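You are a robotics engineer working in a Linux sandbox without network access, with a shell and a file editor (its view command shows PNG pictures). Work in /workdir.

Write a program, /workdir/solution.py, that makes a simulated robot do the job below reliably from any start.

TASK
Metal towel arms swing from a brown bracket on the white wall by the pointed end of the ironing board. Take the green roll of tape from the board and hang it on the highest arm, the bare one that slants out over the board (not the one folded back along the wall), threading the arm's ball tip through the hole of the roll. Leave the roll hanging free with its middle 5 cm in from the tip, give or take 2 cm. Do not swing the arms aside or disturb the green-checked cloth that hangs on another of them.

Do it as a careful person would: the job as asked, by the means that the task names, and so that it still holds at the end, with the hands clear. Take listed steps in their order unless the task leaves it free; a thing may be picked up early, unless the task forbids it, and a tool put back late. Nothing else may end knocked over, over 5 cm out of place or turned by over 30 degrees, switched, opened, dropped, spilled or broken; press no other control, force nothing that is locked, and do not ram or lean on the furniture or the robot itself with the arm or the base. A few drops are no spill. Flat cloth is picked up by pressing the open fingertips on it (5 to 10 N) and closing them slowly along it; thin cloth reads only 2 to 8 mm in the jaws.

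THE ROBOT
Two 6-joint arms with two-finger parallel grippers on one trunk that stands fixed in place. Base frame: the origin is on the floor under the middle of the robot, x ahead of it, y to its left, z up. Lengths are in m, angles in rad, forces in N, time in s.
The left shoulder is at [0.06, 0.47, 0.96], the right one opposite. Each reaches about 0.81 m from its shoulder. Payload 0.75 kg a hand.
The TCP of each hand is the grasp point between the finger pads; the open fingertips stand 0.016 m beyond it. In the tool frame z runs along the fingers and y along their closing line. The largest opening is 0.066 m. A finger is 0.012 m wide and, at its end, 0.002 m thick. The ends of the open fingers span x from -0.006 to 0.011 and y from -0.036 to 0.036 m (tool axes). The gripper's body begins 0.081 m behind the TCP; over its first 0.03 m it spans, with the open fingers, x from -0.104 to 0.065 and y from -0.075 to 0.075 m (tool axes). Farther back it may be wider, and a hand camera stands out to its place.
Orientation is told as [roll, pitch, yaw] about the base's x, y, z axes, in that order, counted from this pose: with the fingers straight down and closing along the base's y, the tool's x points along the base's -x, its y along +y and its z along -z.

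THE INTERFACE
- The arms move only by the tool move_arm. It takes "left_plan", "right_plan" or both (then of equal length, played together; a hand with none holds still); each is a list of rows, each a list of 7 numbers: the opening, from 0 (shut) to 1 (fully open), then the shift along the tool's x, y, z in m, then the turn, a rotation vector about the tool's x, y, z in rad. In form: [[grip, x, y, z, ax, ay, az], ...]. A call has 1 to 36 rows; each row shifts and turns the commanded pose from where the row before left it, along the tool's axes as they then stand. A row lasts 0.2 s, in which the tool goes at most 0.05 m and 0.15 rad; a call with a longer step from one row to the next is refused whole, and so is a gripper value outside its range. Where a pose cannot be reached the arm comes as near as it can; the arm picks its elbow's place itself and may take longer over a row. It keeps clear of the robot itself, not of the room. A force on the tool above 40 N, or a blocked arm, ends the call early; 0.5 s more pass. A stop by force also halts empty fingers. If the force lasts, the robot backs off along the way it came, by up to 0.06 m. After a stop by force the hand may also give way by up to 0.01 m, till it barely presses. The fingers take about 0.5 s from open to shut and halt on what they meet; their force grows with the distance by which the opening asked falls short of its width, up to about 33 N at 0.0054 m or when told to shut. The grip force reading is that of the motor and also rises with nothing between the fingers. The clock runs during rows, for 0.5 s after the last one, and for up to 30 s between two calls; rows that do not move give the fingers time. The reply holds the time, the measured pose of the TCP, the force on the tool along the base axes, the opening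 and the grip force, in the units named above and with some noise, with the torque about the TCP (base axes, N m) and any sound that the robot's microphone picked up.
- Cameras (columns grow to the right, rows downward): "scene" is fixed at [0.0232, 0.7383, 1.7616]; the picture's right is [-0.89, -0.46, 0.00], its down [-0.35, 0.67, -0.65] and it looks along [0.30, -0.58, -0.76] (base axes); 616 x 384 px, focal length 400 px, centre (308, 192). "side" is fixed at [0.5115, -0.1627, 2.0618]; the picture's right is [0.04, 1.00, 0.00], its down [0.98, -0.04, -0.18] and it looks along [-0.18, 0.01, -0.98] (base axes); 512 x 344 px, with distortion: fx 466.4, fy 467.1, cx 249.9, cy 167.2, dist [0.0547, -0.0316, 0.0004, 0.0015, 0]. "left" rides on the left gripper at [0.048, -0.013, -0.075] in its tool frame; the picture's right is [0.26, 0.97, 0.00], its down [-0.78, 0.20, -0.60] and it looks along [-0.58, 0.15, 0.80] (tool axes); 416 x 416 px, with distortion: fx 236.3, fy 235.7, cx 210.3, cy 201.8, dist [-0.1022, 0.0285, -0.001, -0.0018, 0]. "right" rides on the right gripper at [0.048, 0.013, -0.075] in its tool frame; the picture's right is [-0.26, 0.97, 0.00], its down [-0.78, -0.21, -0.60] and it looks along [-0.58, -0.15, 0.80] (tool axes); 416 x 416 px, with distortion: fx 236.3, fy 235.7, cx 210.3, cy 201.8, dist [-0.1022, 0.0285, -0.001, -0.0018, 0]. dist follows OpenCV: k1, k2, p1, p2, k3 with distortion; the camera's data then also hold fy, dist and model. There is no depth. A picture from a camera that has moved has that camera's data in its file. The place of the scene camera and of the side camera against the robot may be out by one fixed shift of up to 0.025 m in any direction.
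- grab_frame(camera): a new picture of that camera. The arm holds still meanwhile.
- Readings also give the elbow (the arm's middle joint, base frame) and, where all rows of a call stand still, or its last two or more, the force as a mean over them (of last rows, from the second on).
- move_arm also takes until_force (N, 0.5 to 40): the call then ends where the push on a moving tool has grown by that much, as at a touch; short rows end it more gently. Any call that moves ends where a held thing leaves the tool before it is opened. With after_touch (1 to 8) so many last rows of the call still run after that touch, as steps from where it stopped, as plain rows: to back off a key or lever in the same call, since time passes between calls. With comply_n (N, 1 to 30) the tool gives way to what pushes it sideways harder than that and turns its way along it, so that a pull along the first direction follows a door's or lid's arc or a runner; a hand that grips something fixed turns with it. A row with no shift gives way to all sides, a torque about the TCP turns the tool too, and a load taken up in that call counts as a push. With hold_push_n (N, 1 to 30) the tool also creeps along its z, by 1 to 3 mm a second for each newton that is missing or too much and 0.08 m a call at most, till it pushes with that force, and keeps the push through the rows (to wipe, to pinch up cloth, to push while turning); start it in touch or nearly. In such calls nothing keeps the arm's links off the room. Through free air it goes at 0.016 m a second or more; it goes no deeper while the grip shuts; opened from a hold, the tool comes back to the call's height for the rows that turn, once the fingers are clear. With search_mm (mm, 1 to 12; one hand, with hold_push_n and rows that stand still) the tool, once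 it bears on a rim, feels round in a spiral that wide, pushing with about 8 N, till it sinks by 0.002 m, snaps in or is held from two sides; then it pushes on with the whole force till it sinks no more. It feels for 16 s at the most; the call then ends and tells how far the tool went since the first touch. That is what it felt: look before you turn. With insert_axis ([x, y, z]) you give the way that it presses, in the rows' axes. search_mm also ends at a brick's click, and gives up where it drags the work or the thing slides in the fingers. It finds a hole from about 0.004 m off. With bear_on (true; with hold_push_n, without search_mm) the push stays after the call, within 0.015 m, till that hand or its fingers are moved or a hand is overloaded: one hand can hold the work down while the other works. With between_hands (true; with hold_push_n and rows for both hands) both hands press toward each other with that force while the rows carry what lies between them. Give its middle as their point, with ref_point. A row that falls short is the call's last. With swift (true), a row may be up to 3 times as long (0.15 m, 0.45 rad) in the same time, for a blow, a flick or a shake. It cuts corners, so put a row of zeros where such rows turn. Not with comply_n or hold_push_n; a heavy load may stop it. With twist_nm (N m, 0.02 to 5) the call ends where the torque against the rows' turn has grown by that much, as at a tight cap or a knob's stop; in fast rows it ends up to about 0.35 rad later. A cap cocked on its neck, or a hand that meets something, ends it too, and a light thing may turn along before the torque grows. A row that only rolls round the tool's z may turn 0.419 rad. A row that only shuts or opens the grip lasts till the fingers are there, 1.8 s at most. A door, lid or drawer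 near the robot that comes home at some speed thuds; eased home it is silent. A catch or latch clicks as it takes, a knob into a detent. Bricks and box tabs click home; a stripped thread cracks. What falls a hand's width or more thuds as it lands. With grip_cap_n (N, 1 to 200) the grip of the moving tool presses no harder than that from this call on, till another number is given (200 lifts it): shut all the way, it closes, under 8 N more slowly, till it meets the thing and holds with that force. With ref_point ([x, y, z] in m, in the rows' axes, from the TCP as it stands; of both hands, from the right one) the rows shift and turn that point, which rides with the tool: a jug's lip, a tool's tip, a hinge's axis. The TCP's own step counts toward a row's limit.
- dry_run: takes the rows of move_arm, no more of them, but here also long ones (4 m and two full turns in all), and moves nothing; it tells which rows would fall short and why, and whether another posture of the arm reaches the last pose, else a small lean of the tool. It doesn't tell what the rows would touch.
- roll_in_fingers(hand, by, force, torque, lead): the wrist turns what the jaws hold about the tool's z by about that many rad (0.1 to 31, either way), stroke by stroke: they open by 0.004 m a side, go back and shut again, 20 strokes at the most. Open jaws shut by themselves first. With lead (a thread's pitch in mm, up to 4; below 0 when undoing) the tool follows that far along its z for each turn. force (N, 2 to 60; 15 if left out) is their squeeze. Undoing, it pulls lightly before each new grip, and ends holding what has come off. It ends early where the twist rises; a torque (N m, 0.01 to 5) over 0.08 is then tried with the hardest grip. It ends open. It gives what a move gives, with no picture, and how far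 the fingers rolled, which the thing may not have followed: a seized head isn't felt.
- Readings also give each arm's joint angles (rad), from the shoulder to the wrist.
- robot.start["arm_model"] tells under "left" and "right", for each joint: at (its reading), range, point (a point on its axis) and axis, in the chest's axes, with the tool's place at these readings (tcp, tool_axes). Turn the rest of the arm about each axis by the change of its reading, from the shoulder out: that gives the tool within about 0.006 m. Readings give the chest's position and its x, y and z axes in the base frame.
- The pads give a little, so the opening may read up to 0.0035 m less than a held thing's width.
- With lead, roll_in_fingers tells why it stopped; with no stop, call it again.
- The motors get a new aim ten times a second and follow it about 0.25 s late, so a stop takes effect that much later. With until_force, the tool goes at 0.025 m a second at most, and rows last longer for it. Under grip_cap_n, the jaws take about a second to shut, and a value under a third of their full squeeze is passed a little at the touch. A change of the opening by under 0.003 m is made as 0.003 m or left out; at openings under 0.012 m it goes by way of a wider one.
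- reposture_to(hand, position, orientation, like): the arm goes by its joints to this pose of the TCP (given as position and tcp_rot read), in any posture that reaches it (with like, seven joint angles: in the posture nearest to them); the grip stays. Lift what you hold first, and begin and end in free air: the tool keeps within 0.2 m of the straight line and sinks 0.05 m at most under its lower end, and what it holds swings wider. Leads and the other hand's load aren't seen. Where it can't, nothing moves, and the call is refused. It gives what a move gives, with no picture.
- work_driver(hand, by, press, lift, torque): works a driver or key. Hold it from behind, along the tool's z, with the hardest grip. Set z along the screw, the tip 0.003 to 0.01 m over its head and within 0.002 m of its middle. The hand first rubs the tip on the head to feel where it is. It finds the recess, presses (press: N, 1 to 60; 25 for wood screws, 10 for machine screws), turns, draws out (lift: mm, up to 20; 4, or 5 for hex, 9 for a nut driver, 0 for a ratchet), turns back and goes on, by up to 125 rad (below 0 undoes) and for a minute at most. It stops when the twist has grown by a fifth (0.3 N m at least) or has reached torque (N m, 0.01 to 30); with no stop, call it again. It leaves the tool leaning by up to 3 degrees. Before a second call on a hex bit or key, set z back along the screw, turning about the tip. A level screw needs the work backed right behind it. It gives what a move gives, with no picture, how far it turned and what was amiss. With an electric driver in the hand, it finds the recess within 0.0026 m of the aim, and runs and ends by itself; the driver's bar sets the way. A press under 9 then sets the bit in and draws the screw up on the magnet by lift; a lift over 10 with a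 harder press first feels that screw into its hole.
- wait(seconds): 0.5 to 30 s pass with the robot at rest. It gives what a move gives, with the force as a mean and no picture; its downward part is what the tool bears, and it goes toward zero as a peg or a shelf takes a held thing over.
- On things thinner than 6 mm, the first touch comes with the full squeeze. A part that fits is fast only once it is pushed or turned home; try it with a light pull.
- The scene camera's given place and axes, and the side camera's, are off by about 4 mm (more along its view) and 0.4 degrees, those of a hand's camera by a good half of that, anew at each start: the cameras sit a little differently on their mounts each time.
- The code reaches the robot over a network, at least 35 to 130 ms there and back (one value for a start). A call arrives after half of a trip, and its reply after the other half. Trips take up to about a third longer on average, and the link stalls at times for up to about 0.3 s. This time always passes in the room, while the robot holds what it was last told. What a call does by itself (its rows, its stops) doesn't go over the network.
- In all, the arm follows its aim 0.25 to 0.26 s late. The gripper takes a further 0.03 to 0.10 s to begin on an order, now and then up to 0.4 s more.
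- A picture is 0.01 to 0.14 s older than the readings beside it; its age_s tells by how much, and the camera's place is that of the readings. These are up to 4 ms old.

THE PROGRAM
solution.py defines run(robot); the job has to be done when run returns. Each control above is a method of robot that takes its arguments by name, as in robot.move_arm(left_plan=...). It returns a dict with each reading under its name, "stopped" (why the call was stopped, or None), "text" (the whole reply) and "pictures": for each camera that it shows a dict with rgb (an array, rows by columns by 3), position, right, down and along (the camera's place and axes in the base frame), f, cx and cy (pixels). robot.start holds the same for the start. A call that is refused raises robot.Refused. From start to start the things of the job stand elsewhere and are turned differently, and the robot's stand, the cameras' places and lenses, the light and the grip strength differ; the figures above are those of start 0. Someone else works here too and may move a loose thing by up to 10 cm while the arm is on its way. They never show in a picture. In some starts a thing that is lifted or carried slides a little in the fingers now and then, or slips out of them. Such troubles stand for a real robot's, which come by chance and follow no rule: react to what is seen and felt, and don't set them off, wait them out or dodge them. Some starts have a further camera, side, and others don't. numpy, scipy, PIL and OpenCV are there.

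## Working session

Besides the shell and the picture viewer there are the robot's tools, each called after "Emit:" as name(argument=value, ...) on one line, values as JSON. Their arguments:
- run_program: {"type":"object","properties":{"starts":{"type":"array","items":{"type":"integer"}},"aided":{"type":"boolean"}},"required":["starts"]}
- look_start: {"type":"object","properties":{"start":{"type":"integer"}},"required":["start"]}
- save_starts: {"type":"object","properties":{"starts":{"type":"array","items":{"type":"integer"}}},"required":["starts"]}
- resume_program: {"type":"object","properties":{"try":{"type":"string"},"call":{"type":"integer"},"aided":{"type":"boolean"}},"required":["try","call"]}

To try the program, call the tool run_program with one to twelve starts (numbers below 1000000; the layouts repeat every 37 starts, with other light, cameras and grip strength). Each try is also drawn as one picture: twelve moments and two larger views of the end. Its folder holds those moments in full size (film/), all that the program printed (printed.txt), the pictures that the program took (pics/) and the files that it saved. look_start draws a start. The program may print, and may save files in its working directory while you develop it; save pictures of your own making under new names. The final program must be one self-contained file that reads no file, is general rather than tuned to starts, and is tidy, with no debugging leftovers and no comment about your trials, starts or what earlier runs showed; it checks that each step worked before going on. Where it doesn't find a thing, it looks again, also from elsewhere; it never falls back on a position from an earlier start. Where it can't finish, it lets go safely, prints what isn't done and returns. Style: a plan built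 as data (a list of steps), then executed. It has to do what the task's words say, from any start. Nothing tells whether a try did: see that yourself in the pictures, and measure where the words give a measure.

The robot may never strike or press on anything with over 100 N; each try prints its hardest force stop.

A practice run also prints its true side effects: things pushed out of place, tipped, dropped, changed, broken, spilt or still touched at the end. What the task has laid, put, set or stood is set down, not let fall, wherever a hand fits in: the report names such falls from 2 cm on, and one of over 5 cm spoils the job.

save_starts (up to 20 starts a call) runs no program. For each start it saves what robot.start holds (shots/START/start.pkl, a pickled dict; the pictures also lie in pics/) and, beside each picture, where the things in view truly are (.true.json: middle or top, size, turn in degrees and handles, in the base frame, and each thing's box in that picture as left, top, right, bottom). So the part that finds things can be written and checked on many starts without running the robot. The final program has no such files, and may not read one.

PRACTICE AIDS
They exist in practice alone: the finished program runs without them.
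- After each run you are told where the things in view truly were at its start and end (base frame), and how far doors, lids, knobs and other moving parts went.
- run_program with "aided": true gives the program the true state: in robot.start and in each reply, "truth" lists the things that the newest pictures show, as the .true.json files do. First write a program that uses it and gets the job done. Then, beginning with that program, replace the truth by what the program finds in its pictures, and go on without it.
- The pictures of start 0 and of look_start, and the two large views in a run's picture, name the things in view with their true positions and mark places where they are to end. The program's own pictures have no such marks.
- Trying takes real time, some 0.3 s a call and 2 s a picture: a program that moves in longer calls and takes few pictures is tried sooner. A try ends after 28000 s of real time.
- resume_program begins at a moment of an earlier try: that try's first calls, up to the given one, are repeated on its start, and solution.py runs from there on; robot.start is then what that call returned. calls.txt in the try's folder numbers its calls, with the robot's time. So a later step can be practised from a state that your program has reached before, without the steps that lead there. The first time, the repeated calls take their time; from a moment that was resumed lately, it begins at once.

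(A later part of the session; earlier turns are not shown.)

Emit:
run_program(starts=[0,3,14,23,28,9])

```text
start 0: the program ran to its end; ended at 95 s after 54 calls; force stops 0; side effects: none; picture: runs/007_start0/film.png
truly, at the start (base frame, m): insulating tape middle [0.576, 0.059, 0.889], turned 89.0 degrees; pot cloth middle [0.506, -0.484, 0.952], its own corners [[0.589, -0.403, 0.864], [0.413, -0.532, 0.85], [0.42, -0.562, 0.873], [0.601, -0.428, 0.857]], 14% lying open; top towel arm middle [0.544, -0.265, 1.07], turned to 42.0 degrees (shut 0.0, open 122.0); second towel arm middle [0.525, -0.447, 1.01], turned to 110.0 degrees (shut 0.0, open 122.0); third towel arm middle [0.535, -0.464, 1.04], turned to 117.0 degrees (shut 0.0, open 122.0); lowest towel arm middle [0.641, -0.21, 0.98], turned to 2.0 degrees (shut 0.0, open 122.0); tray cloth middle [0.546, 0.449, 0.88], its own corners [[0.401, 0.627, 0.88], [0.4, 0.285, 0.88], [0.682, 0.276, 0.88], [0.683, 0.618, 0.88]], 100% lying open
truly, at the end (base frame, m): insulating tape middle [0.42, -0.162, 1.058], turned 49.0 degrees; pot cloth middle [0.506, -0.484, 0.952], its own corners [[0.589, -0.403, 0.864], [0.413, -0.532, 0.85], [0.42, -0.562, 0.873], [0.601, -0.428, 0.857]], 14% lying open; top towel arm middle [0.544, -0.265, 1.07], turned to 42.0 degrees (shut 0.0, open 122.0); second towel arm middle [0.525, -0.447, 1.01], turned to 110.0 degrees (shut 0.0, open 122.0); block battery middle [0.446, 0.23, 0.904], turned -90.0 degrees; third towel arm middle [0.535, -0.464, 1.04], turned to 117.0 degrees (shut 0.0, open 122.0); lowest towel arm middle [0.641, -0.21, 0.98], turned to 2.0 degrees (shut 0.0, open 122.0)
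truly, parts that move: top towel arm turns from 0 (shut) to 122 (open) degrees: 42 at the start, 42 to 42 on the way, 42 at the end; second towel arm turns from 0 (shut) to 122 (open) degrees: 110 at the start, 110 to 110 on the way, 110 at the end; third towel arm turns from 0 (shut) to 122 (open) degrees: 117 at the start, 117 to 117 on the way, 117 at the end; lowest towel arm turns from 0 (shut) to 122 (open) degrees: 2 at the start, 2 to 2 on the way, 2 at the end; table lamp switch turns from 50 (shut) to 0 (open) degrees: 50 at the start, 50 to 50 on the way, 50 at the end
The roll hangs 0.052 m in from the tip.

start 3: the program ran to its end; ended at 157 s after 101 calls; force stops 0; side effects: none; picture: runs/007_start3/film.png
truly, at the start (base frame, m): insulating tape middle [0.428, 0.193, 0.889], turned -139.0 degrees; pot cloth middle [0.506, -0.584, 0.952], its own corners [[0.589, -0.502, 0.864], [0.413, -0.632, 0.85], [0.42, -0.662, 0.873], [0.601, -0.527, 0.857]], 14% lying open; tray cloth middle [0.45, 0.54, 0.88], its own corners [[0.305, 0.718, 0.88], [0.304, 0.376, 0.88], [0.586, 0.368, 0.88], [0.587, 0.709, 0.88]], 100% lying open; block battery middle [0.35, 0.321, 0.904], turned -90.0 degrees; top towel arm middle [0.544, -0.365, 1.07], turned to 42.0 degrees (shut 0.0, open 122.0); ironing board middle [0.45, 0.391, 0.439], turned -90.0 degrees; lowest towel arm middle [0.641, -0.309, 0.98], turned to 2.0 degrees (shut 0.0, open 122.0); second towel arm middle [0.525, -0.547, 1.01], turned to 110.0 degrees (shut 0.0, open 122.0); third towel arm middle [0.535, -0.563, 1.04], turned to 117.0 degrees (shut 0.0, open 122.0)
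truly, at the end (base frame, m): insulating tape middle [0.422, -0.262, 1.058], turned -127.0 degrees; pot cloth middle [0.506, -0.584, 0.952], its own corners [[0.589, -0.502, 0.864], [0.413, -0.632, 0.85], [0.42, -0.662, 0.873], [0.601, -0.527, 0.857]], 14% lying open; block battery middle [0.35, 0.321, 0.904], turned -90.0 degrees; top towel arm middle [0.544, -0.365, 1.07], turned to 42.0 degrees (shut 0.0, open 122.0); lowest towel arm middle [0.641, -0.309, 0.98], turned to 2.0 degrees (shut 0.0, open 122.0); ironing board middle [0.45, 0.391, 0.439], turned -90.0 degrees
truly, parts that move: top towel arm turns from 0 (shut) to 122 (open) degrees: 42 at the start, 42 to 42 on the way, 42 at the end; lowest towel arm turns from 0 (shut) to 122 (open) degrees: 2 at the start, 2 to 2 on the way, 2 at the end; second towel arm turns from 0 (shut) to 122 (open) degrees: 110 at the start, 110 to 110 on the way, 110 at the end; third towel arm turns from 0 (shut) to 122 (open) degrees: 117 at the start, 117 to 117 on the way, 117 at the end; pendant lamp switch turns from 50 (shut) to 0 (open) degrees: 50 at the start, 50 to 50 on the way, 50 at the end; wall lamp switch turns from 50 (shut) to 0 (open) degrees: 50 at the start, 50 to 50 on the way, 50 at the end; table lamp switch turns from 50 (shut) to 0 (open) degrees: 50 at the start, 50 to 50 on the way, 50 at the end
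Could not pick up the roll: move_arm was stopped: stopped in row 6 (right hand): the held thing left the tool; the commanded pose is now the measured one.
The roll hangs 0.053 m in from the tip.

start 14: the program ran to its end; ended at 129 s after 83 calls; force stops 0; side effects: none; picture: runs/007_start14/film.png
truly, at the start (base frame, m): insulating tape middle [0.686, 0.228, 0.889], turned -61.0 degrees; pot cloth middle [0.37, -0.342, 0.953], its own corners [[0.481, -0.325, 0.85], [0.275, -0.316, 0.837], [0.25, -0.341, 0.881], [0.477, -0.371, 0.877]], 15% lying open; second towel arm middle [0.409, -0.334, 1.01], turned to 110.1 degrees (shut 0.0, open 122.0); third towel arm middle [0.405, -0.352, 1.04], turned to 116.9 degrees (shut 0.0, open 122.0); top towel arm middle [0.551, -0.219, 1.07], turned to 42.0 degrees (shut 0.0, open 122.0); pendant lamp switch middle [0.583, -0.382, 1.245], turned to 50.0 degrees (shut 50.0, open 0.0); wall lamp switch middle [0.549, -0.416, 1.245], turned to 50.0 degrees (shut 50.0, open 0.0); lowest towel arm middle [0.658, -0.248, 0.98], turned to 2.0 degrees (shut 0.0, open 122.0)
truly, at the end (base frame, m): insulating tape middle [0.536, -0.061, 1.058], turned 6.0 degrees; pot cloth middle [0.37, -0.342, 0.953], its own corners [[0.481, -0.325, 0.85], [0.275, -0.316, 0.837], [0.25, -0.341, 0.881], [0.477, -0.371, 0.877]], 15% lying open; third towel arm middle [0.405, -0.352, 1.04], turned to 116.9 degrees (shut 0.0, open 122.0); second towel arm middle [0.409, -0.334, 1.01], turned to 110.1 degrees (shut 0.0, open 122.0); top towel arm middle [0.551, -0.219, 1.07], turned to 42.0 degrees (shut 0.0, open 122.0); block battery middle [0.657, 0.375, 0.904], turned -135.0 degrees; pantry lamp switch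 middle [0.481, -0.484, 1.255], turned to 0.0 degrees (shut 50.0, open 0.0); table lamp switch middle [0.515, -0.45, 1.245], turned to 50.0 degrees (shut 50.0, open 0.0); wall lamp switch middle [0.549, -0.416, 1.245], turned to 50.0 degrees (shut 50.0, open 0.0); lowest towel arm middle [0.658, -0.248, 0.98], turned to 2.0 degrees (shut 0.0, open 122.0); pendant lamp switch middle [0.583, -0.382, 1.245], turned to 50.0 degrees (shut 50.0, open 0.0); ironing board middle [0.777, 0.355, 0.439], turned -135.0 degrees
truly, parts that move: second towel arm turns from 0 (shut) to 122 (open) degrees: 110.1 at the start, 110.1 to 110.1 on the way, 110.1 at the end; third towel arm turns from 0 (shut) to 122 (open) degrees: 116.9 at the start, 116.9 to 116.9 on the way, 116.9 at the end; top towel arm turns from 0 (shut) to 122 (open) degrees: 42 at the start, 42 to 42 on the way, 42 at the end; pendant lamp switch turns from 50 (shut) to 0 (open) degrees: 50 at the start, 50 to 50 on the way, 50 at the end; wall lamp switch turns from 50 (shut) to 0 (open) degrees: 50 at the start, 50 to 50 on the way, 50 at the end; lowest towel arm turns from 0 (shut) to 122 (open) degrees: 2 at the start, 2 to 2 on the way, 2 at the end; pantry lamp switch turns from 50 (shut) to 0 (open) degrees: 0 at the start, 0 to 0 on the way, 0 at the end; table lamp switch turns from 50 (shut) to 0 (open) degrees: 50 at the start, 50 to 50 on the way, 50 at the end
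Could not line the roll up: the roll is not in the fingers.
The roll hangs 0.057 m in from the tip.

start 23: the program ran to its end; ended at 87 s after 49 calls; force stops 0; side effects: none; picture: runs/007_start23/film.png
truly, at the start (base frame, m): insulating tape middle [0.511, 0.171, 0.889], turned 135.0 degrees; pot cloth middle [0.606, -0.484, 0.952], its own corners [[0.689, -0.403, 0.864], [0.513, -0.532, 0.85], [0.52, -0.562, 0.873], [0.701, -0.428, 0.857]], 14% lying open; block battery middle [0.391, 0.23, 0.904], turned -90.0 degrees; top towel arm middle [0.644, -0.265, 1.07], turned to 42.0 degrees (shut 0.0, open 122.0); second towel arm middle [0.625, -0.447, 1.01], turned to 110.0 degrees (shut 0.0, open 122.0); third towel arm middle [0.635, -0.464, 1.04], turned to 117.0 degrees (shut 0.0, open 122.0); ironing board middle [0.491, 0.3, 0.439], turned -90.0 degrees
truly, at the end (base frame, m): insulating tape middle [0.517, -0.158, 1.058], turned 50.0 degrees; pot cloth middle [0.606, -0.484, 0.952], its own corners [[0.689, -0.403, 0.864], [0.513, -0.532, 0.85], [0.52, -0.562, 0.873], [0.701, -0.428, 0.857]], 14% lying open; block battery middle [0.391, 0.23, 0.904], turned -90.0 degrees; top towel arm middle [0.644, -0.265, 1.07], turned to 42.0 degrees (shut 0.0, open 122.0); second towel arm middle [0.625, -0.447, 1.01], turned to 110.0 degrees (shut 0.0, open 122.0); third towel arm middle [0.635, -0.464, 1.04], turned to 117.0 degrees (shut 0.0, open 122.0); lowest towel arm middle [0.741, -0.21, 0.98], turned to 2.0 degrees (shut 0.0, open 122.0); ironing board middle [0.491, 0.3, 0.439], turned -90.0 degrees
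truly, parts that move: top towel arm turns from 0 (shut) to 122 (open) degrees: 42 at the start, 42 to 42 on the way, 42 at the end; second towel arm turns from 0 (shut) to 122 (open) degrees: 110 at the start, 110 to 110 on the way, 110 at the end; third towel arm turns from 0 (shut) to 122 (open) degrees: 117 at the start, 117 to 117 on the way, 117 at the end; lowest towel arm turns from 0 (shut) to 122 (open) degrees: 2 at the start, 2 to 2 on the way, 2 at the end; pendant lamp switch turns from 50 (shut) to 0 (open) degrees: 50 at the start, 50 to 50 on the way, 50 at the end; wall lamp switch turns from 50 (shut) to 0 (open) degrees: 50 at the start, 50 to 50 on the way, 50 at the end; table lamp switch turns from 50 (shut) to 0 (open) degrees: 50 at the start, 50 to 50 on the way, 50 at the end
The roll hangs 0.049 m in from the tip.

start 28: the program ran to its end; ended at 212 s after 135 calls; force stops 0; side effects: none; picture: runs/007_start28/film.png
truly, at the start (base frame, m): insulating tape middle [0.326, 0.316, 0.889], turned 171.0 degrees; pot cloth middle [0.556, -0.334, 0.952], its own corners [[0.639, -0.252, 0.864], [0.463, -0.382, 0.85], [0.47, -0.412, 0.873], [0.651, -0.277, 0.857]], 14% lying open; block battery middle [0.364, 0.38, 0.904], turned -90.0 degrees; third towel arm middle [0.585, -0.313, 1.04], turned to 117.0 degrees (shut 0.0, open 122.0); second towel arm middle [0.575, -0.297, 1.01], turned to 110.0 degrees (shut 0.0, open 122.0); ironing board middle [0.464, 0.45, 0.439], turned -90.0 degrees; tray cloth middle [0.464, 0.599, 0.88], its own corners [[0.319, 0.777, 0.88], [0.318, 0.435, 0.88], [0.6, 0.427, 0.88], [0.601, 0.768, 0.88]], 100% lying open
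truly, at the end (base frame, m): insulating tape middle [0.47, -0.01, 1.058], turned -130.0 degrees; pot cloth middle [0.556, -0.334, 0.952], its own corners [[0.639, -0.252, 0.864], [0.463, -0.382, 0.85], [0.47, -0.412, 0.873], [0.651, -0.277, 0.857]], 14% lying open; block battery middle [0.364, 0.38, 0.904], turned -90.0 degrees; top towel arm middle [0.594, -0.115, 1.07], turned to 42.0 degrees (shut 0.0, open 122.0); third towel arm middle [0.585, -0.313, 1.04], turned to 117.0 degrees (shut 0.0, open 122.0); second towel arm middle [0.575, -0.297, 1.01], turned to 110.0 degrees (shut 0.0, open 122.0); lowest towel arm middle [0.691, -0.059, 0.98], turned to 2.0 degrees (shut 0.0, open 122.0)
truly, parts that move: third towel arm turns from 0 (shut) to 122 (open) degrees: 117 at the start, 117 to 117 on the way, 117 at the end; second towel arm turns from 0 (shut) to 122 (open) degrees: 110 at the start, 110 to 110 on the way, 110 at the end; top towel arm turns from 0 (shut) to 122 (open) degrees: 42 at the start, 42 to 42 on the way, 42 at the end; lowest towel arm turns from 0 (shut) to 122 (open) degrees: 2 at the start, 2 to 2 on the way, 2 at the end; pendant lamp switch turns from 50 (shut) to 0 (open) degrees: 50 at the start, 50 to 50 on the way, 50 at the end; wall lamp switch turns from 50 (shut) to 0 (open) degrees: 50 at the start, 50 to 50 on the way, 50 at the end; table lamp switch turns from 50 (shut) to 0 (open) degrees: 50 at the start, 50 to 50 on the way, 50 at the end
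Could not line the roll up: the roll is not in the fingers.
Could not line the roll up: the roll is not in the fingers.
Could not line the roll up: the roll is not in the fingers.
The roll hangs 0.052 m in from the tip.

start 9: the program ran to its end; ended at 163 s after 101 calls; force stops 0; side effects: none; picture: runs/007_start9/film.png
truly, at the start (base frame, m): insulating tape middle [0.5, 0.327, 0.889], turned 73.0 degrees; pot cloth middle [0.506, -0.384, 0.952], its own corners [[0.589, -0.303, 0.864], [0.413, -0.432, 0.85], [0.42, -0.462, 0.873], [0.601, -0.328, 0.857]], 14% lying open; top towel arm middle [0.544, -0.165, 1.07], turned to 42.0 degrees (shut 0.0, open 122.0); block battery middle [0.42, 0.33, 0.904], turned -90.0 degrees; lowest towel arm middle [0.641, -0.11, 0.98], turned to 2.0 degrees (shut 0.0, open 122.0); second towel arm middle [0.525, -0.347, 1.01], turned to 110.0 degrees (shut 0.0, open 122.0); third towel arm middle [0.535, -0.364, 1.04], turned to 117.0 degrees (shut 0.0, open 122.0); ironing board middle [0.52, 0.4, 0.439], turned -90.0 degrees
truly, at the end (base frame, m): insulating tape middle [0.42, -0.062, 1.058], turned 50.0 degrees; pot cloth middle [0.506, -0.384, 0.952], its own corners [[0.589, -0.303, 0.864], [0.413, -0.432, 0.85], [0.42, -0.462, 0.873], [0.601, -0.328, 0.857]], 14% lying open; second towel arm middle [0.525, -0.347, 1.01], turned to 110.0 degrees (shut 0.0, open 122.0); third towel arm middle [0.535, -0.364, 1.04], turned to 117.0 degrees (shut 0.0, open 122.0); top towel arm middle [0.544, -0.165, 1.07], turned to 42.0 degrees (shut 0.0, open 122.0); block battery middle [0.42, 0.33, 0.904], turned -90.0 degrees; lowest towel arm middle [0.641, -0.11, 0.98], turned to 2.0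 degrees (shut 0.0, open 122.0); pendant lamp switch middle [0.682, -0.258, 1.245], turned to 50.0 degrees (shut 50.0, open 0.0)
truly, parts that move: top towel arm turns from 0 (shut) to 122 (open) degrees: 42 at the start, 42 to 42 on the way, 42 at the end; lowest towel arm turns from 0 (shut) to 122 (open) degrees: 2 at the start, 2 to 2 on the way, 2 at the end; second towel arm turns from 0 (shut) to 122 (open) degrees: 110 at the start, 110 to 110 on the way, 110 at the end; third towel arm turns from 0 (shut) to 122 (open) degrees: 117 at the start, 117 to 117 on the way, 117 at the end; pendant lamp switch turns from 50 (shut) to 0 (open) degrees: 50 at the start, 50 to 50 on the way, 50 at the end; table lamp switch turns from 50 (shut) to 0 (open) degrees: 50 at the start, 50 to 50 on the way, 50 at the end
Could not line the roll up: the roll is not in the fingers.
Could not line the roll up: move_arm was stopped: stopped in row 8 (left hand): the held thing left the tool; the commanded pose is now the measured one.
The roll hangs 0.055 m in from the tip.
```

```bash
cd /workdir/dev; ls; wc -l *.py; cat a_base.py b_vision.py
```

```text
a_base.py
b_vision.py
build.sh
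c_plan.py
cam.py
d_arm.py
data.py
e_job.py
force_rows.pkl
kin.py
lib.py
mont.py
p1.py
p2.py
probe_head.py
rack.py
replay_ball.py
rooms.py
show.py
t_bat.py
t_bm.py
t_fing.py
t_fit.py
t_force.py
t_plan.py
t_rack.py
t_rack2.py
t_vis.py
tr.sh
z_dev.py
zoom.py
   164 a_base.py
   299 b_vision.py
   176 c_plan.py
    11 cam.py
   188 d_arm.py
     6 data.py
   339 e_job.py
    25 kin.py
  1166 lib.py
     9 mont.py
    26 p1.py
    20 p2.py
    28 probe_head.py
    55 rack.py
    24 replay_ball.py
    10 rooms.py
    20 show.py
    11 t_bat.py
     7 t_bm.py
    48 t_fing.py
    29 t_fit.py
    19 t_force.py
    26 t_plan.py
    16 t_rack.py
    16 t_rack2.py
    13 t_vis.py
    57 z_dev.py
    14 zoom.py
  2822 total
"""Take the green roll of tape from the ironing board and hang it on the top towel arm.

The fixed cameras give the rough places of the roll and the rack. The roll is gripped across
its outside, which leaves the hole free, with the hand leaning so that its camera looks through
the hole. All close work is steered by that camera, since the arms' readings are degrees off.
"""
from copy import copy
from dataclasses import dataclass, field

import cv2
import numpy as np
from scipy.ndimage import gaussian_filter1d
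from scipy.optimize import least_squares
from scipy.spatial.distance import cdist
from scipy.spatial.transform import Rotation

X, Y, Z = np.eye(3)
HANDS = ("left", "right")
OTHER = {"left": "right", "right": "left"}

# Sizes of the things (m, rad).
BOARD_Z = 0.879
ROLL_R, CORE_R, HOLE_R, ROLL_WIDTH = 0.031, 0.0206, 0.0172, 0.019
BALL_R, ROD_R, ROD_LENGTH = 0.0084, 0.006, 0.365
FLAT_R, FLAT_AHEAD = 0.0045, 0.007  # the ball's flat end
RODS = [(1.07, 0.0), (0.98, -0.70), (1.04, 1.31), (1.01, 1.19)]  # height, angle to the top one
CLOTH_SPAN, CLOTH_DROPS = (0.08, 0.31), (0.03, 0.09, 0.15)  # on the last of the rods
WALL_NORMAL = 0.70  # angle to the top rod
WALL_CORNER, WALL_RECESS = 0.38, 0.05
CLUTTER_R, CLUTTER_HEIGHT = 0.018, 0.05
HANG_DEPTH = 0.05 - 0.007  # of the roll's middle behind the ball's middle

# The robot.
SHOULDER = {"left": np.array([0.06, 0.47, 0.96]), "right": np.array([0.06, -0.47, 0.96])}
JOINT_SIGN = {"left": np.array([-1, 1, 1, -1, 1, -1]), "right": np.ones(6)}
UPPER_ARM, FOREARM, HAND_LENGTH, ELBOW_OFFSET = 0.3059, 0.3, 0.2, 0.197
JOINT_LOW = np.array([-3.0, -1.75, 0.36, -3.02, 0.12, -3.02])
JOINT_HIGH = np.array([3.0, 1.2, 3.0, 3.02, 2.18, 3.02])
MAST, MAST_R = np.array([-0.21, 0.0]), 0.04
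FINGERS_DOWN = np.diag([-1.0, 1.0, -1.0])
FINGERTIP = np.array([0.0035, 0.0, 0.016])
FINGER_EDGES = [  # outline of an open fingertip in the tool frame: from, to, way out
    ((-0.0013, 0.033, 0.016), (0.0084, 0.033, 0.016), (0.0, -1.0, 0.3)),
    ((-0.0013, 0.033, 0.016), (-0.006, 0.033, -0.009), (-1.0, -1.0, 0.0)),
    ((0.0084, 0.035, 0.016), (0.0129, 0.042, -0.004), (1.0, 0.0, 0.5)),
]
FINGER_BALLS = np.array([(0.003, side * y, z, r) for side in (-1, 1) for y, z, r in (
    (0.035, 0.008, 0.008), (0.040, -0.012, 0.012), (0.047, -0.035, 0.017))])
HAND_BALLS = np.array([  # x, y, z, radius in the tool frame
    (0.0, -0.053, -0.065, 0.022), (0.0, 0.053, -0.065, 0.022), (0.0, -0.045, -0.105, 0.035),
    (0.0, 0.045, -0.105, 0.035), (0.05, 0.0, -0.088, 0.022), (-0.085, 0.0, -0.118, 0.031),
    (-0.04, 0.0, -0.125, 0.03), (0.0, 0.0, -0.15, 0.04), (0.0, 0.0, -0.2, 0.045)])
ROLL_BALL = np.array([(0.0, 0.0, 0.012, 0.033)])

# The ways of the hand. Stations are places of the grip point, from the roll or from the ball.
GRIP_POINT = np.array([0.0035, 0.0, 0.0115])
LEANS, BEST_LEAN = np.radians([14, 22, 30, 37]), np.radians(25)
GRIP_FORCE = 20
EASY_ELBOW = 1.15  # with a straighter elbow, friction alone reads as a force near the robot's limit
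RELAY_COST = 1.5
ROUNDS = 10
LOOKOUT = (-0.7, 1.6, 0.0, 2.0, 0.0)  # joints after the first: the hand high over its own base
LOOKOUT_SWINGS = [("left", 0.0), ("right", 0.0), ("left", -0.7), ("right", 0.7), ("left", 0.5), ("right", -0.5)]
ASIDE = -0.025
BOARD_STATIONS = [(0, 0, -0.11), (ASIDE, 0, -0.045), (ASIDE, 0, 0), (0, 0, 0), (0, 0, -0.045)]
SIGHTINGS = [(1.0, 0.13), (0.7, 0.095), (0.35, 0.06), (0.0, 0.035)]  # share of the way aside, distance
ROD_STATIONS = [(0, 0, -0.13), (0, 0, -0.07), (0, 0, HANG_DEPTH), (ASIDE, 0, HANG_DEPTH), (ASIDE, 0, -0.05)]


class Setback(Exception):
    """A step did not work out; the job is looked at and planned anew."""


class Stopped(Setback):
    """The robot ended a move early."""


# ---------------------------------------------------------------- geometry

def norm(v):
    return np.linalg.norm(v, axis=-1)


def unit(v):
    return v / norm(v)[..., None]


def level(angle):
    """The level unit vector at this angle to the base's x."""
    return np.stack([np.cos(angle), np.sin(angle), np.zeros_like(angle)], -1)


def rotation(rotvec):
    rotvec = np.asarray(rotvec, float)
    return Rotation.from_rotvec(rotvec.reshape(-1, 3)).as_matrix().reshape(rotvec.shape + (3,))


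def turn(axis, angle):
    return rotation(np.multiply.outer(angle, axis))


def rotvec_of(matrix):
    return Rotation.from_matrix(matrix).as_rotvec()


def apply(matrix, vector):
    return (matrix @ np.asarray(vector)[..., None])[..., 0]


def circle(axis, count):
    """Unit vectors all round an axis."""
    first = unit(np.cross(axis, np.eye(3)[np.argmin(np.abs(axis))]))
    angles = np.linspace(0, 2 * np.pi, count, endpoint=False)[:, None]
    return np.cos(angles) * first + np.sin(angles) * np.cross(axis, first)


def segment_distance(points, start, end):
    span = end - start
    share = np.clip((points - start) @ span / (span @ span), 0, 1)
    return norm(points - start - share[..., None] * span)


# ---------------------------------------------------------------- kinematics

def links(hand, joints):
    """Elbow, wrist, TCP and tool axes for joint angles (any batch of them)."""
    swing, shoulder, elbow, twist, bend, roll = np.moveaxis(joints, -1, 0)
    plane = turn(Z, swing)
    elbow_at = SHOULDER[hand] + UPPER_ARM * (plane @ turn(Y, shoulder + ELBOW_OFFSET))[..., 2]
    forearm = plane @ turn(Y, shoulder + elbow)
    wrist_at = elbow_at + FOREARM * forearm[..., 2]
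    axes = forearm @ turn(Z, twist) @ turn(Y, bend) @ turn(Z, roll)
    return elbow_at, wrist_at, wrist_at + HAND_LENGTH * axes[..., 2], axes


def joints_for(hand, tcp, axes):
    """Joint angles for tool poses, elbow up. A pose out of reach gives a straight elbow."""
    wrist = tcp - HAND_LENGTH * axes[..., 2] - SHOULDER[hand]
    span = np.clip(norm(wrist), 0.05, UPPER_ARM + FOREARM - 1e-6)
    swing = np.arctan2(wrist[..., 1], wrist[..., 0])
    slope = np.arctan2(norm(wrist[..., :2]), wrist[..., 2])
    excess = UPPER_ARM ** 2 - FOREARM ** 2
    upper = slope - np.arccos((span ** 2 + excess) / (2 * UPPER_ARM * span))
    fore = slope + np.arccos((span ** 2 - excess) / (2 * FOREARM * span))
    m = np.swapaxes(turn(Z, swing) @ turn(Y, fore), -1, -2) @ axes
    return np.stack([swing, upper - ELBOW_OFFSET, fore - upper + ELBOW_OFFSET,
                     np.arctan2(m[..., 1, 2], m[..., 0, 2]), np.arccos(np.clip(m[..., 2, 2], -1, 1)),
                     np.arctan2(m[..., 2, 1], -m[..., 2, 0])], -1)


def joint_slack(joints):
    return np.minimum(joints - JOINT_LOW, JOINT_HIGH - joints).min(-1)


def body(hand, joints, holding=False):
    """Balls that cover an arm: their middles and radii, fingers first, then hand, then links."""
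    elbow, wrist, tcp, axes = links(hand, joints)
    tool = np.vstack([FINGER_BALLS, HAND_BALLS] + [ROLL_BALL] * holding)
    middles = [tcp[..., None, :] + tool[:, :3] @ np.swapaxes(axes, -1, -2)]
    for start, end, shares in ((elbow, wrist, (0, 0.2, 0.4, 0.6, 0.8)), (SHOULDER[hand], elbow, (0.4, 0.7))):
        middles.append(np.stack([start + share * (end - start) for share in shares], -2))
    return np.concatenate(middles, -2), np.r_[tool[:, 3], 0.06, 0.05, 0.04, 0.04, 0.045, 0.05, 0.05]


# ---------------------------------------------------------------- pictures

class View:
    """A picture with its camera, in the base frame unless another place is given."""

    def __init__(self, picture, position=None, axes=None):
        self.rgb = np.asarray(picture["rgb"], np.float32)
        self.position = np.array(picture["position"], float) if position is None else position
        self.axes = camera_axes(picture) if axes is None else axes
        self.focal = np.array([picture["f"], picture.get("fy", picture["f"])], float)
        self.centre = np.array([picture["cx"], picture["cy"]], float)
        self.dist = np.array(picture.get("dist", np.zeros(5)), float)
        red, green, blue = cv2.split(cv2.GaussianBlur(self.rgb, (0, 0), 0.7))
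        self.red = red
        self.bright = np.log((red + green + blue) / 3 + 20)
        self.green = (green - np.maximum(red, blue)) / (green + 15)
        self.blue = (blue - np.maximum(red, green)) / (blue + 15)
        self.cool = (blue - red) / (blue + 15)

    def carried(self, tcp, axes):
        """A view in the tool frame, put into the base frame."""
        view = copy(self)
        view.position, view.axes = tcp + axes @ self.position, axes @ self.axes
        return view

    def project(self, points):
        """Pixels of points; those behind or far beside the camera land outside the picture."""
        local = (points - self.position) @ self.axes
        depth = np.maximum(local[..., 2], 1e-6)
        x, y = np.clip(local[..., 0] / depth, -2, 2), np.clip(local[..., 1] / depth, -2, 2)
        k1, k2, p1, p2, k3 = self.dist
        r = x * x + y * y
        gain = 1 + np.minimum(r, 2) * (k1 + np.minimum(r, 2) * (k2 + np.minimum(r, 2) * k3))
        bent = np.stack([x * gain + 2 * p1 * x * y + p2 * (r + 2 * x * x),
                         y * gain + 2 * p2 * x * y + p1 * (r + 2 * y * y)], -1)
        return self.centre + self.focal * bent

    def rays(self, pixels):
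        flat = ((np.asarray(pixels, float) - self.centre) / self.focal).reshape(-1, 1, 2)
        flat = cv2.undistortPoints(flat, np.eye(3), self.dist).reshape(-1, 2)
        return unit(np.c_[flat, np.ones(len(flat))] @ self.axes.T)

    def on_plane(self, pixels, height):
        rays = self.rays(pixels)
        return self.position + rays * (height - self.position[2]) / np.minimum(rays[:, 2:], -0.05)

    def shows(self, pixels):
        return ((pixels > 1) & (pixels < np.array(self.rgb.shape[1::-1]) - 2)).all(-1)


def camera_axes(picture):
    return np.array([picture["right"], picture["down"], picture["along"]], float).T


def sample(image, pixels):
    """Values of an image at a table (rows, columns, 2) of pixels."""
    return cv2.remap(image, pixels.astype(np.float32), None, cv2.INTER_LINEAR,
                     borderMode=cv2.BORDER_REPLICATE)


def blobs(mask, least):
    """The pixels of each patch of a mask that has at least so many."""
    count, labels, stats, _ = cv2.connectedComponentsWithStats(mask.astype(np.uint8))
    return [np.argwhere(labels == k)[:, ::-1] for k in range(1, count) if stats[k, 4] >= least]


def patch_on_board(view, pixels, height):
    """Middle, diameter and area of a patch of pixels, laid on a level plane."""
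    points = view.on_plane(pixels, height)
    middle, radius = cv2.minEnclosingCircle(np.float32(points[:, :2] * 1000))
    corner = view.on_plane(pixels.mean(0) + [(0, 0), (1, 0), (0, 1)], height)
    pixel_area = norm(np.cross(corner[1] - corner[0], corner[2] - corner[0]))
    return np.r_[np.array(middle) / 1000, height], radius / 500, len(pixels) * pixel_area


def spot_roll(view):
    """Rough middle of the roll on the board and the share of it that shows, or None."""
    best = None
    for pixels in blobs(view.green > 0.12, 25):
        middle, diameter, area = patch_on_board(view, pixels, BOARD_Z + 0.7 * ROLL_WIDTH)
        share = area / (np.pi * (ROLL_R ** 2 - CORE_R ** 2))
        near = min(norm(middle - SHOULDER[hand]) for hand in HANDS) < 0.85 and middle[0] > 0.15
        pure = np.median(view.green[pixels[:, 1], pixels[:, 0]]) > 0.17
        if not (near and pure and 0.045 < diameter < 0.1 and 0.3 < share < 2.5):
            continue
        if cover_round(view, middle)[1].mean() > 0.2 and (not best or share > best[1]):
            best = np.r_[middle[:2], BOARD_Z + ROLL_WIDTH / 2], share
    return best


def cover_round(view, place):
    """Pixels round a place on the board, and which of them show the board's pale blue cover."""
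    pixels = view.project(place + np.linspace(0.045, 0.08, 6)[:, None, None] * circle(Z, 40))
    pale_blue = (sample(view.bright, pixels) > 4.2) & (sample(view.cool, pixels) > -0.06)
    return pixels, view.shows(pixels) & pale_blue


def board_mask(view, roll):
    """Pixels that look like the board's cover round the roll."""
    around, cover = cover_round(view, roll)
    if cover.sum() < 20:
        return np.zeros(view.bright.shape, np.uint8)
    alike = [np.abs(cv2.blur(image, (3, 3)) - np.median(sample(image, around)[cover])) < tolerance
             for image, tolerance in ((view.bright, 0.45), (view.blue, 0.05), (view.cool, 0.08))]
    return cv2.medianBlur(np.uint8(np.all(alike, 0)), 3)


def spot_clutter(view, roll):
    """Places of small deep blue things that stand on the board."""
    board = board_mask(view, roll)
    if board.sum() < 300:
        return []
    deep = np.uint8(view.blue > np.median(view.blue[board > 0]) + 0.09)
    places = []
    for pixels in blobs(cv2.morphologyEx(deep, cv2.MORPH_CLOSE, np.ones((3, 3))), 12):
        middle, diameter, area = patch_on_board(view, pixels, BOARD_Z + 0.55 * CLUTTER_HEIGHT)
        around = view.project(middle + (diameter / 2 + 0.008) * circle(Z, 24))
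        if 0.018 < diameter < 0.1 and area > 2e-4 and sample(board, around[None]).mean() > 0.25:
            places.append(middle[:2])
    return places


def plan_view(view, image, height, grid):
    """An image laid out on a level plane over a grid of x, y, and where it is seen at all."""
    pixels = view.project(np.dstack([grid, np.full(grid.shape[:2], height)]))
    return sample(image, pixels), view.shows(pixels)


def make_grid(x_range, y_range, cell):
    return np.dstack(np.meshgrid(np.arange(*x_range, cell), np.arange(*y_range, cell), indexing="ij"))


def spot_free_places(view, roll):
    """Places on the board with bare cover all round, where the roll can be laid."""
    cell = 0.01
    grid = make_grid((0.1, 0.9), (-0.6, 0.6), cell)
    board, seen = plan_view(view, board_mask(view, roll), BOARD_Z, grid)
    room = cell * cv2.distanceTransform(np.uint8(np.pad(board * seen, 1)), cv2.DIST_L2, 5)[1:-1, 1:-1]
    places = grid[::4, ::4][room[::4, ::4] > ROLL_R + 0.04]
    return np.c_[places, np.full(len(places), BOARD_Z + ROLL_WIDTH / 2)]


def rod_evidence(view, height, grid, ways):
    """How much each cell of a plane looks like a grey rod, for each of its ways, and like a dark ball."""
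    rgb, seen = plan_view(view, view.rgb, height, grid)
    red, green, blue = cv2.split(np.log(rgb + 20))
    light, tint = (red + green + blue) / 3, red - blue
    grey = seen * np.exp(-(cv2.GaussianBlur(tint, (0, 0), 0.7) - 0.08) ** 2 / 0.18)
    row, column = np.mgrid[-5:6, -5:6].astype(np.float32)

    def response(kernel):
        kernel = 2 * kernel / np.abs(kernel).sum()
        return cv2.magnitude(cv2.filter2D(light, -1, kernel), cv2.filter2D(tint, -1, kernel))

    rods = np.zeros((ways,) + light.shape, np.float32)
    for way in range(ways):
        cos, sin = np.cos(np.pi * way / ways), np.sin(np.pi * way / ways)
        along, across = row * cos + column * sin, column * cos - row * sin
        for width in (0.85, 1.65):
            bell = np.exp(-along ** 2 / 16 - across ** 2 / (2 * width ** 2))
            ridge = bell * (1 - (across / width) ** 2)
            ridge -= bell * ridge.sum() / bell.sum()
            rods[way] = np.maximum(rods[way], response(ridge) - 0.7 * response(bell * across))
    rods = np.clip(rods / 0.2, 0, 1) * np.float32(grey)
    rods = np.clip(rods - 0.7 * np.roll(rods, ways // 2, 0), 0, 1)
    soft = cv2.GaussianBlur(light, (0, 0), 1.2)
    ring = np.sort([np.roll(soft, step, (0, 1)) for step in np.int32(np.round(4.5 * circle(Z, 8)[:, :2]))], 0)
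    balls = np.clip((ring[1] - soft) / 0.3, 0, 1) * seen * (soft < 4.7)
    return rods, cv2.dilate(np.float32(balls), np.ones((3, 3)))


def spot_rack(view):
    """Best fit of the rack's four rods to a picture: score, hinge (x, y), heading of the top rod."""
    cell, ways, rim = 0.004, 18, 100
    grid = make_grid((-0.2, 1.4), (-1.1, 0.8), cell)
    evidence = [rod_evidence(view, height, grid, ways) for height, _ in RODS]

    def out_from_hinges(table, angle, distance):
        i, j = rim + np.int32(np.round(level(angle)[:2] * distance / cell))
        return table[i:i + table.shape[0] - 2 * rim, j:j + table.shape[1] - 2 * rim]

    best = (-np.inf, None, None)
    for heading in np.radians(np.arange(0, 360, 1.0)):
        score = 0
        for (_, offset), (rods, balls), weight in zip(RODS, evidence, (1.0, 0.7, 0.35, 0.35)):
            angle = heading + offset
            rod = rods[round(angle / np.pi * ways) % ways]
            shaft = sum(out_from_hinges(rod, angle, d) for d in np.linspace(0.04, ROD_LENGTH - 0.02, 12))
            score = score + weight * (shaft / 12 + 0.3 * out_from_hinges(balls, angle, ROD_LENGTH)
                                      - 0.2 * out_from_hinges(rod, angle, ROD_LENGTH + 0.03))
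        i, j = np.unravel_index(score.argmax(), score.shape)
        if score[i, j] > best[0]:
            best = (float(score[i, j]), grid[rim + i, rim + j], heading)
    return best


def fit_outline(view, image, outline, start, spread, reaches, least, tolerance=1.0):
    """Move a model until its outline lies where the image rises by at least so much a pixel.

    outline(values) gives points, their tangents and the way the image rises there; spread is
    how far each value may be from its start. Returns the values and which points found an edge.
    """
    values = start
    for reach in reaches:
        points, tangents, rising = outline(values)
        pixels = view.project(points)
        normals = unit(view.project(points + 1e-4 * tangents) - pixels)[:, ::-1] * (1, -1)
        normals *= np.sign((normals * (view.project(points + 1e-4 * rising) - pixels)).sum(1))[:, None]
        steps = np.arange(-reach, reach + 0.1, 0.2)
        profiles = sample(image, pixels[:, None] + normals[:, None] * steps[:, None])
        slopes = gaussian_filter1d(profiles, 3, axis=1, order=1, mode="nearest") / 0.2
        edges = pixels + normals * steps[slopes.argmax(1), None]
        found = (slopes.max(1) > least) & view.shows(edges)

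        def misses(values):
            return ((view.project(outline(values)[0]) - edges) * normals).sum(1) * found

        values = least_squares(lambda v: np.r_[misses(v), 0.4 * (v - start) / spread], values,
                               loss="cauchy", f_scale=max(0.4, reach / 6), x_scale=spread).x
    return values, found & (np.abs(misses(values)) < tolerance)


def fit_fingers(view):
    """How far the open fingertips appear from their place in the tool frame, or None."""
    shares = np.linspace(0.15, 0.85, 8)[:, None]
    edges = np.array([np.array(edge) * (1, side, 1) for side in (-1, 1) for edge in FINGER_EDGES])
    points = np.vstack([start + shares * (end - start) for start, end, _ in edges])
    tangents = np.repeat(unit(edges[:, 1] - edges[:, 0]), len(shares), 0)
    rising = np.repeat(edges[:, 2], len(shares), 0)
    shift, found = fit_outline(view, view.bright, lambda shift: (points + shift, tangents, rising),
                               np.zeros(3), np.full(3, 0.004), (14, 8, 4, 2), 0.08)
    return shift if found.mean() > 0.75 else None


def fit_roll(view, middle, axis, leeway):
    """Middle and axis (away from the camera) of the roll near a guess, or None."""
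    spokes = circle(axis, 48)
    shifts = np.stack(np.meshgrid(*[np.linspace(-leeway, leeway, 13)] * 3), -1).reshape(-1, 1, 3)
    faces = middle - axis * ROLL_WIDTH / 2 + shifts

    def greenness(radius):
        return np.clip(sample(view.green, view.project(faces + radius * spokes)), 0, 0.3).mean(1)

    match = (greenness(CORE_R + 0.0025) + greenness(ROLL_R - 0.0025)
             - greenness(CORE_R - 0.002) - greenness(ROLL_R + 0.004))
    face = faces[match.argmax(), 0]
    skyline = spokes[spokes @ (face - view.position) > -ROLL_R]
    rims = np.vstack([CORE_R * spokes, ROLL_R * skyline])
    rising = np.vstack([spokes, -skyline])

    def outline(values):
        tilt = rotation(values[3:]).T
        return values[:3] + rims @ tilt, np.cross(axis, unit(rims)) @ tilt, rising @ tilt

    values, found = fit_outline(view, np.minimum(view.green, 0.45), outline, np.r_[face, 0, 0, 0],
                                np.r_[[0.01] * 3, [0.1] * 3], (7, 4, 2, 2), 0.03)
    if found.mean() < 0.5:
        return None
    axis = rotation(values[3:]) @ axis
    return values[:3] + axis * ROLL_WIDTH / 2, axis


def fit_ball(view, guess, inward, leeway, depth_leeway):
    """Middle of the rod's ball, seen as a grey disc with a dark flat end, near a guess; or None."""
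    distance = norm(guess - view.position)
    ray = (guess - view.position) / distance
    spokes, flat_spokes = circle(ray, 30), circle(inward, 15)
    steps = np.arange(-leeway, leeway + 1e-6, 0.0007 + leeway / 80)
    across = (steps[:, None, None] * spokes[0] + steps[None, :, None] * np.cross(ray, spokes[0])).reshape(-1, 1, 3)
    shade = np.sqrt(view.red)
    unlike = np.clip(shade - 9.5, 0, None) + 8 * np.clip(-view.cool - 0.25, 0, None)

    def rise(middles, radii, gap, unevenness):
        inner, outer = (sample(shade, view.project(middles + share * radii)) for share in (1 - gap, 1 + gap))
        rises = np.clip(outer - inner, -1.5, 2.5)
        return rises.mean(1) + np.percentile(rises, 25, axis=1) - unevenness * inner.std(1)

    best = (1.0, None)
    for scale in np.exp(np.linspace(-1, 1, 11) * depth_leeway / distance):
        middles = view.position + scale * (distance * ray + across)
        flats = middles - FLAT_AHEAD * inward
        scores = rise(middles, BALL_R * spokes, 0.16, 0.3) + rise(flats, FLAT_R * flat_spokes, 0.4, 2.0)
        scores -= sample(unlike, view.project(middles + 0.6 * BALL_R * spokes[::3])).mean(1)
        if scores.max() > best[0]:
            best = (scores.max(), middles[scores.argmax(), 0])
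    if best[1] is None:
        return None

    def outline(middle):
        sight = unit(middle - view.position)
        out = unit(spokes - np.outer(spokes @ sight, sight))
        return (np.vstack([middle + BALL_R * out, middle - FLAT_AHEAD * inward + FLAT_R * flat_spokes]),
                np.vstack([np.cross(sight, out), np.cross(inward, flat_spokes)]), np.vstack([out, flat_spokes]))

    size = view.focal[0] * BALL_R / norm(best[1] - view.position)
    middle, found = fit_outline(view, view.red, outline, best[1], np.full(3, 0.02),
                                (0.8 + 0.08 * size,) * 2, 3, 0.5 + 0.05 * size)
    return middle if found.mean() > 0.55 else None
```

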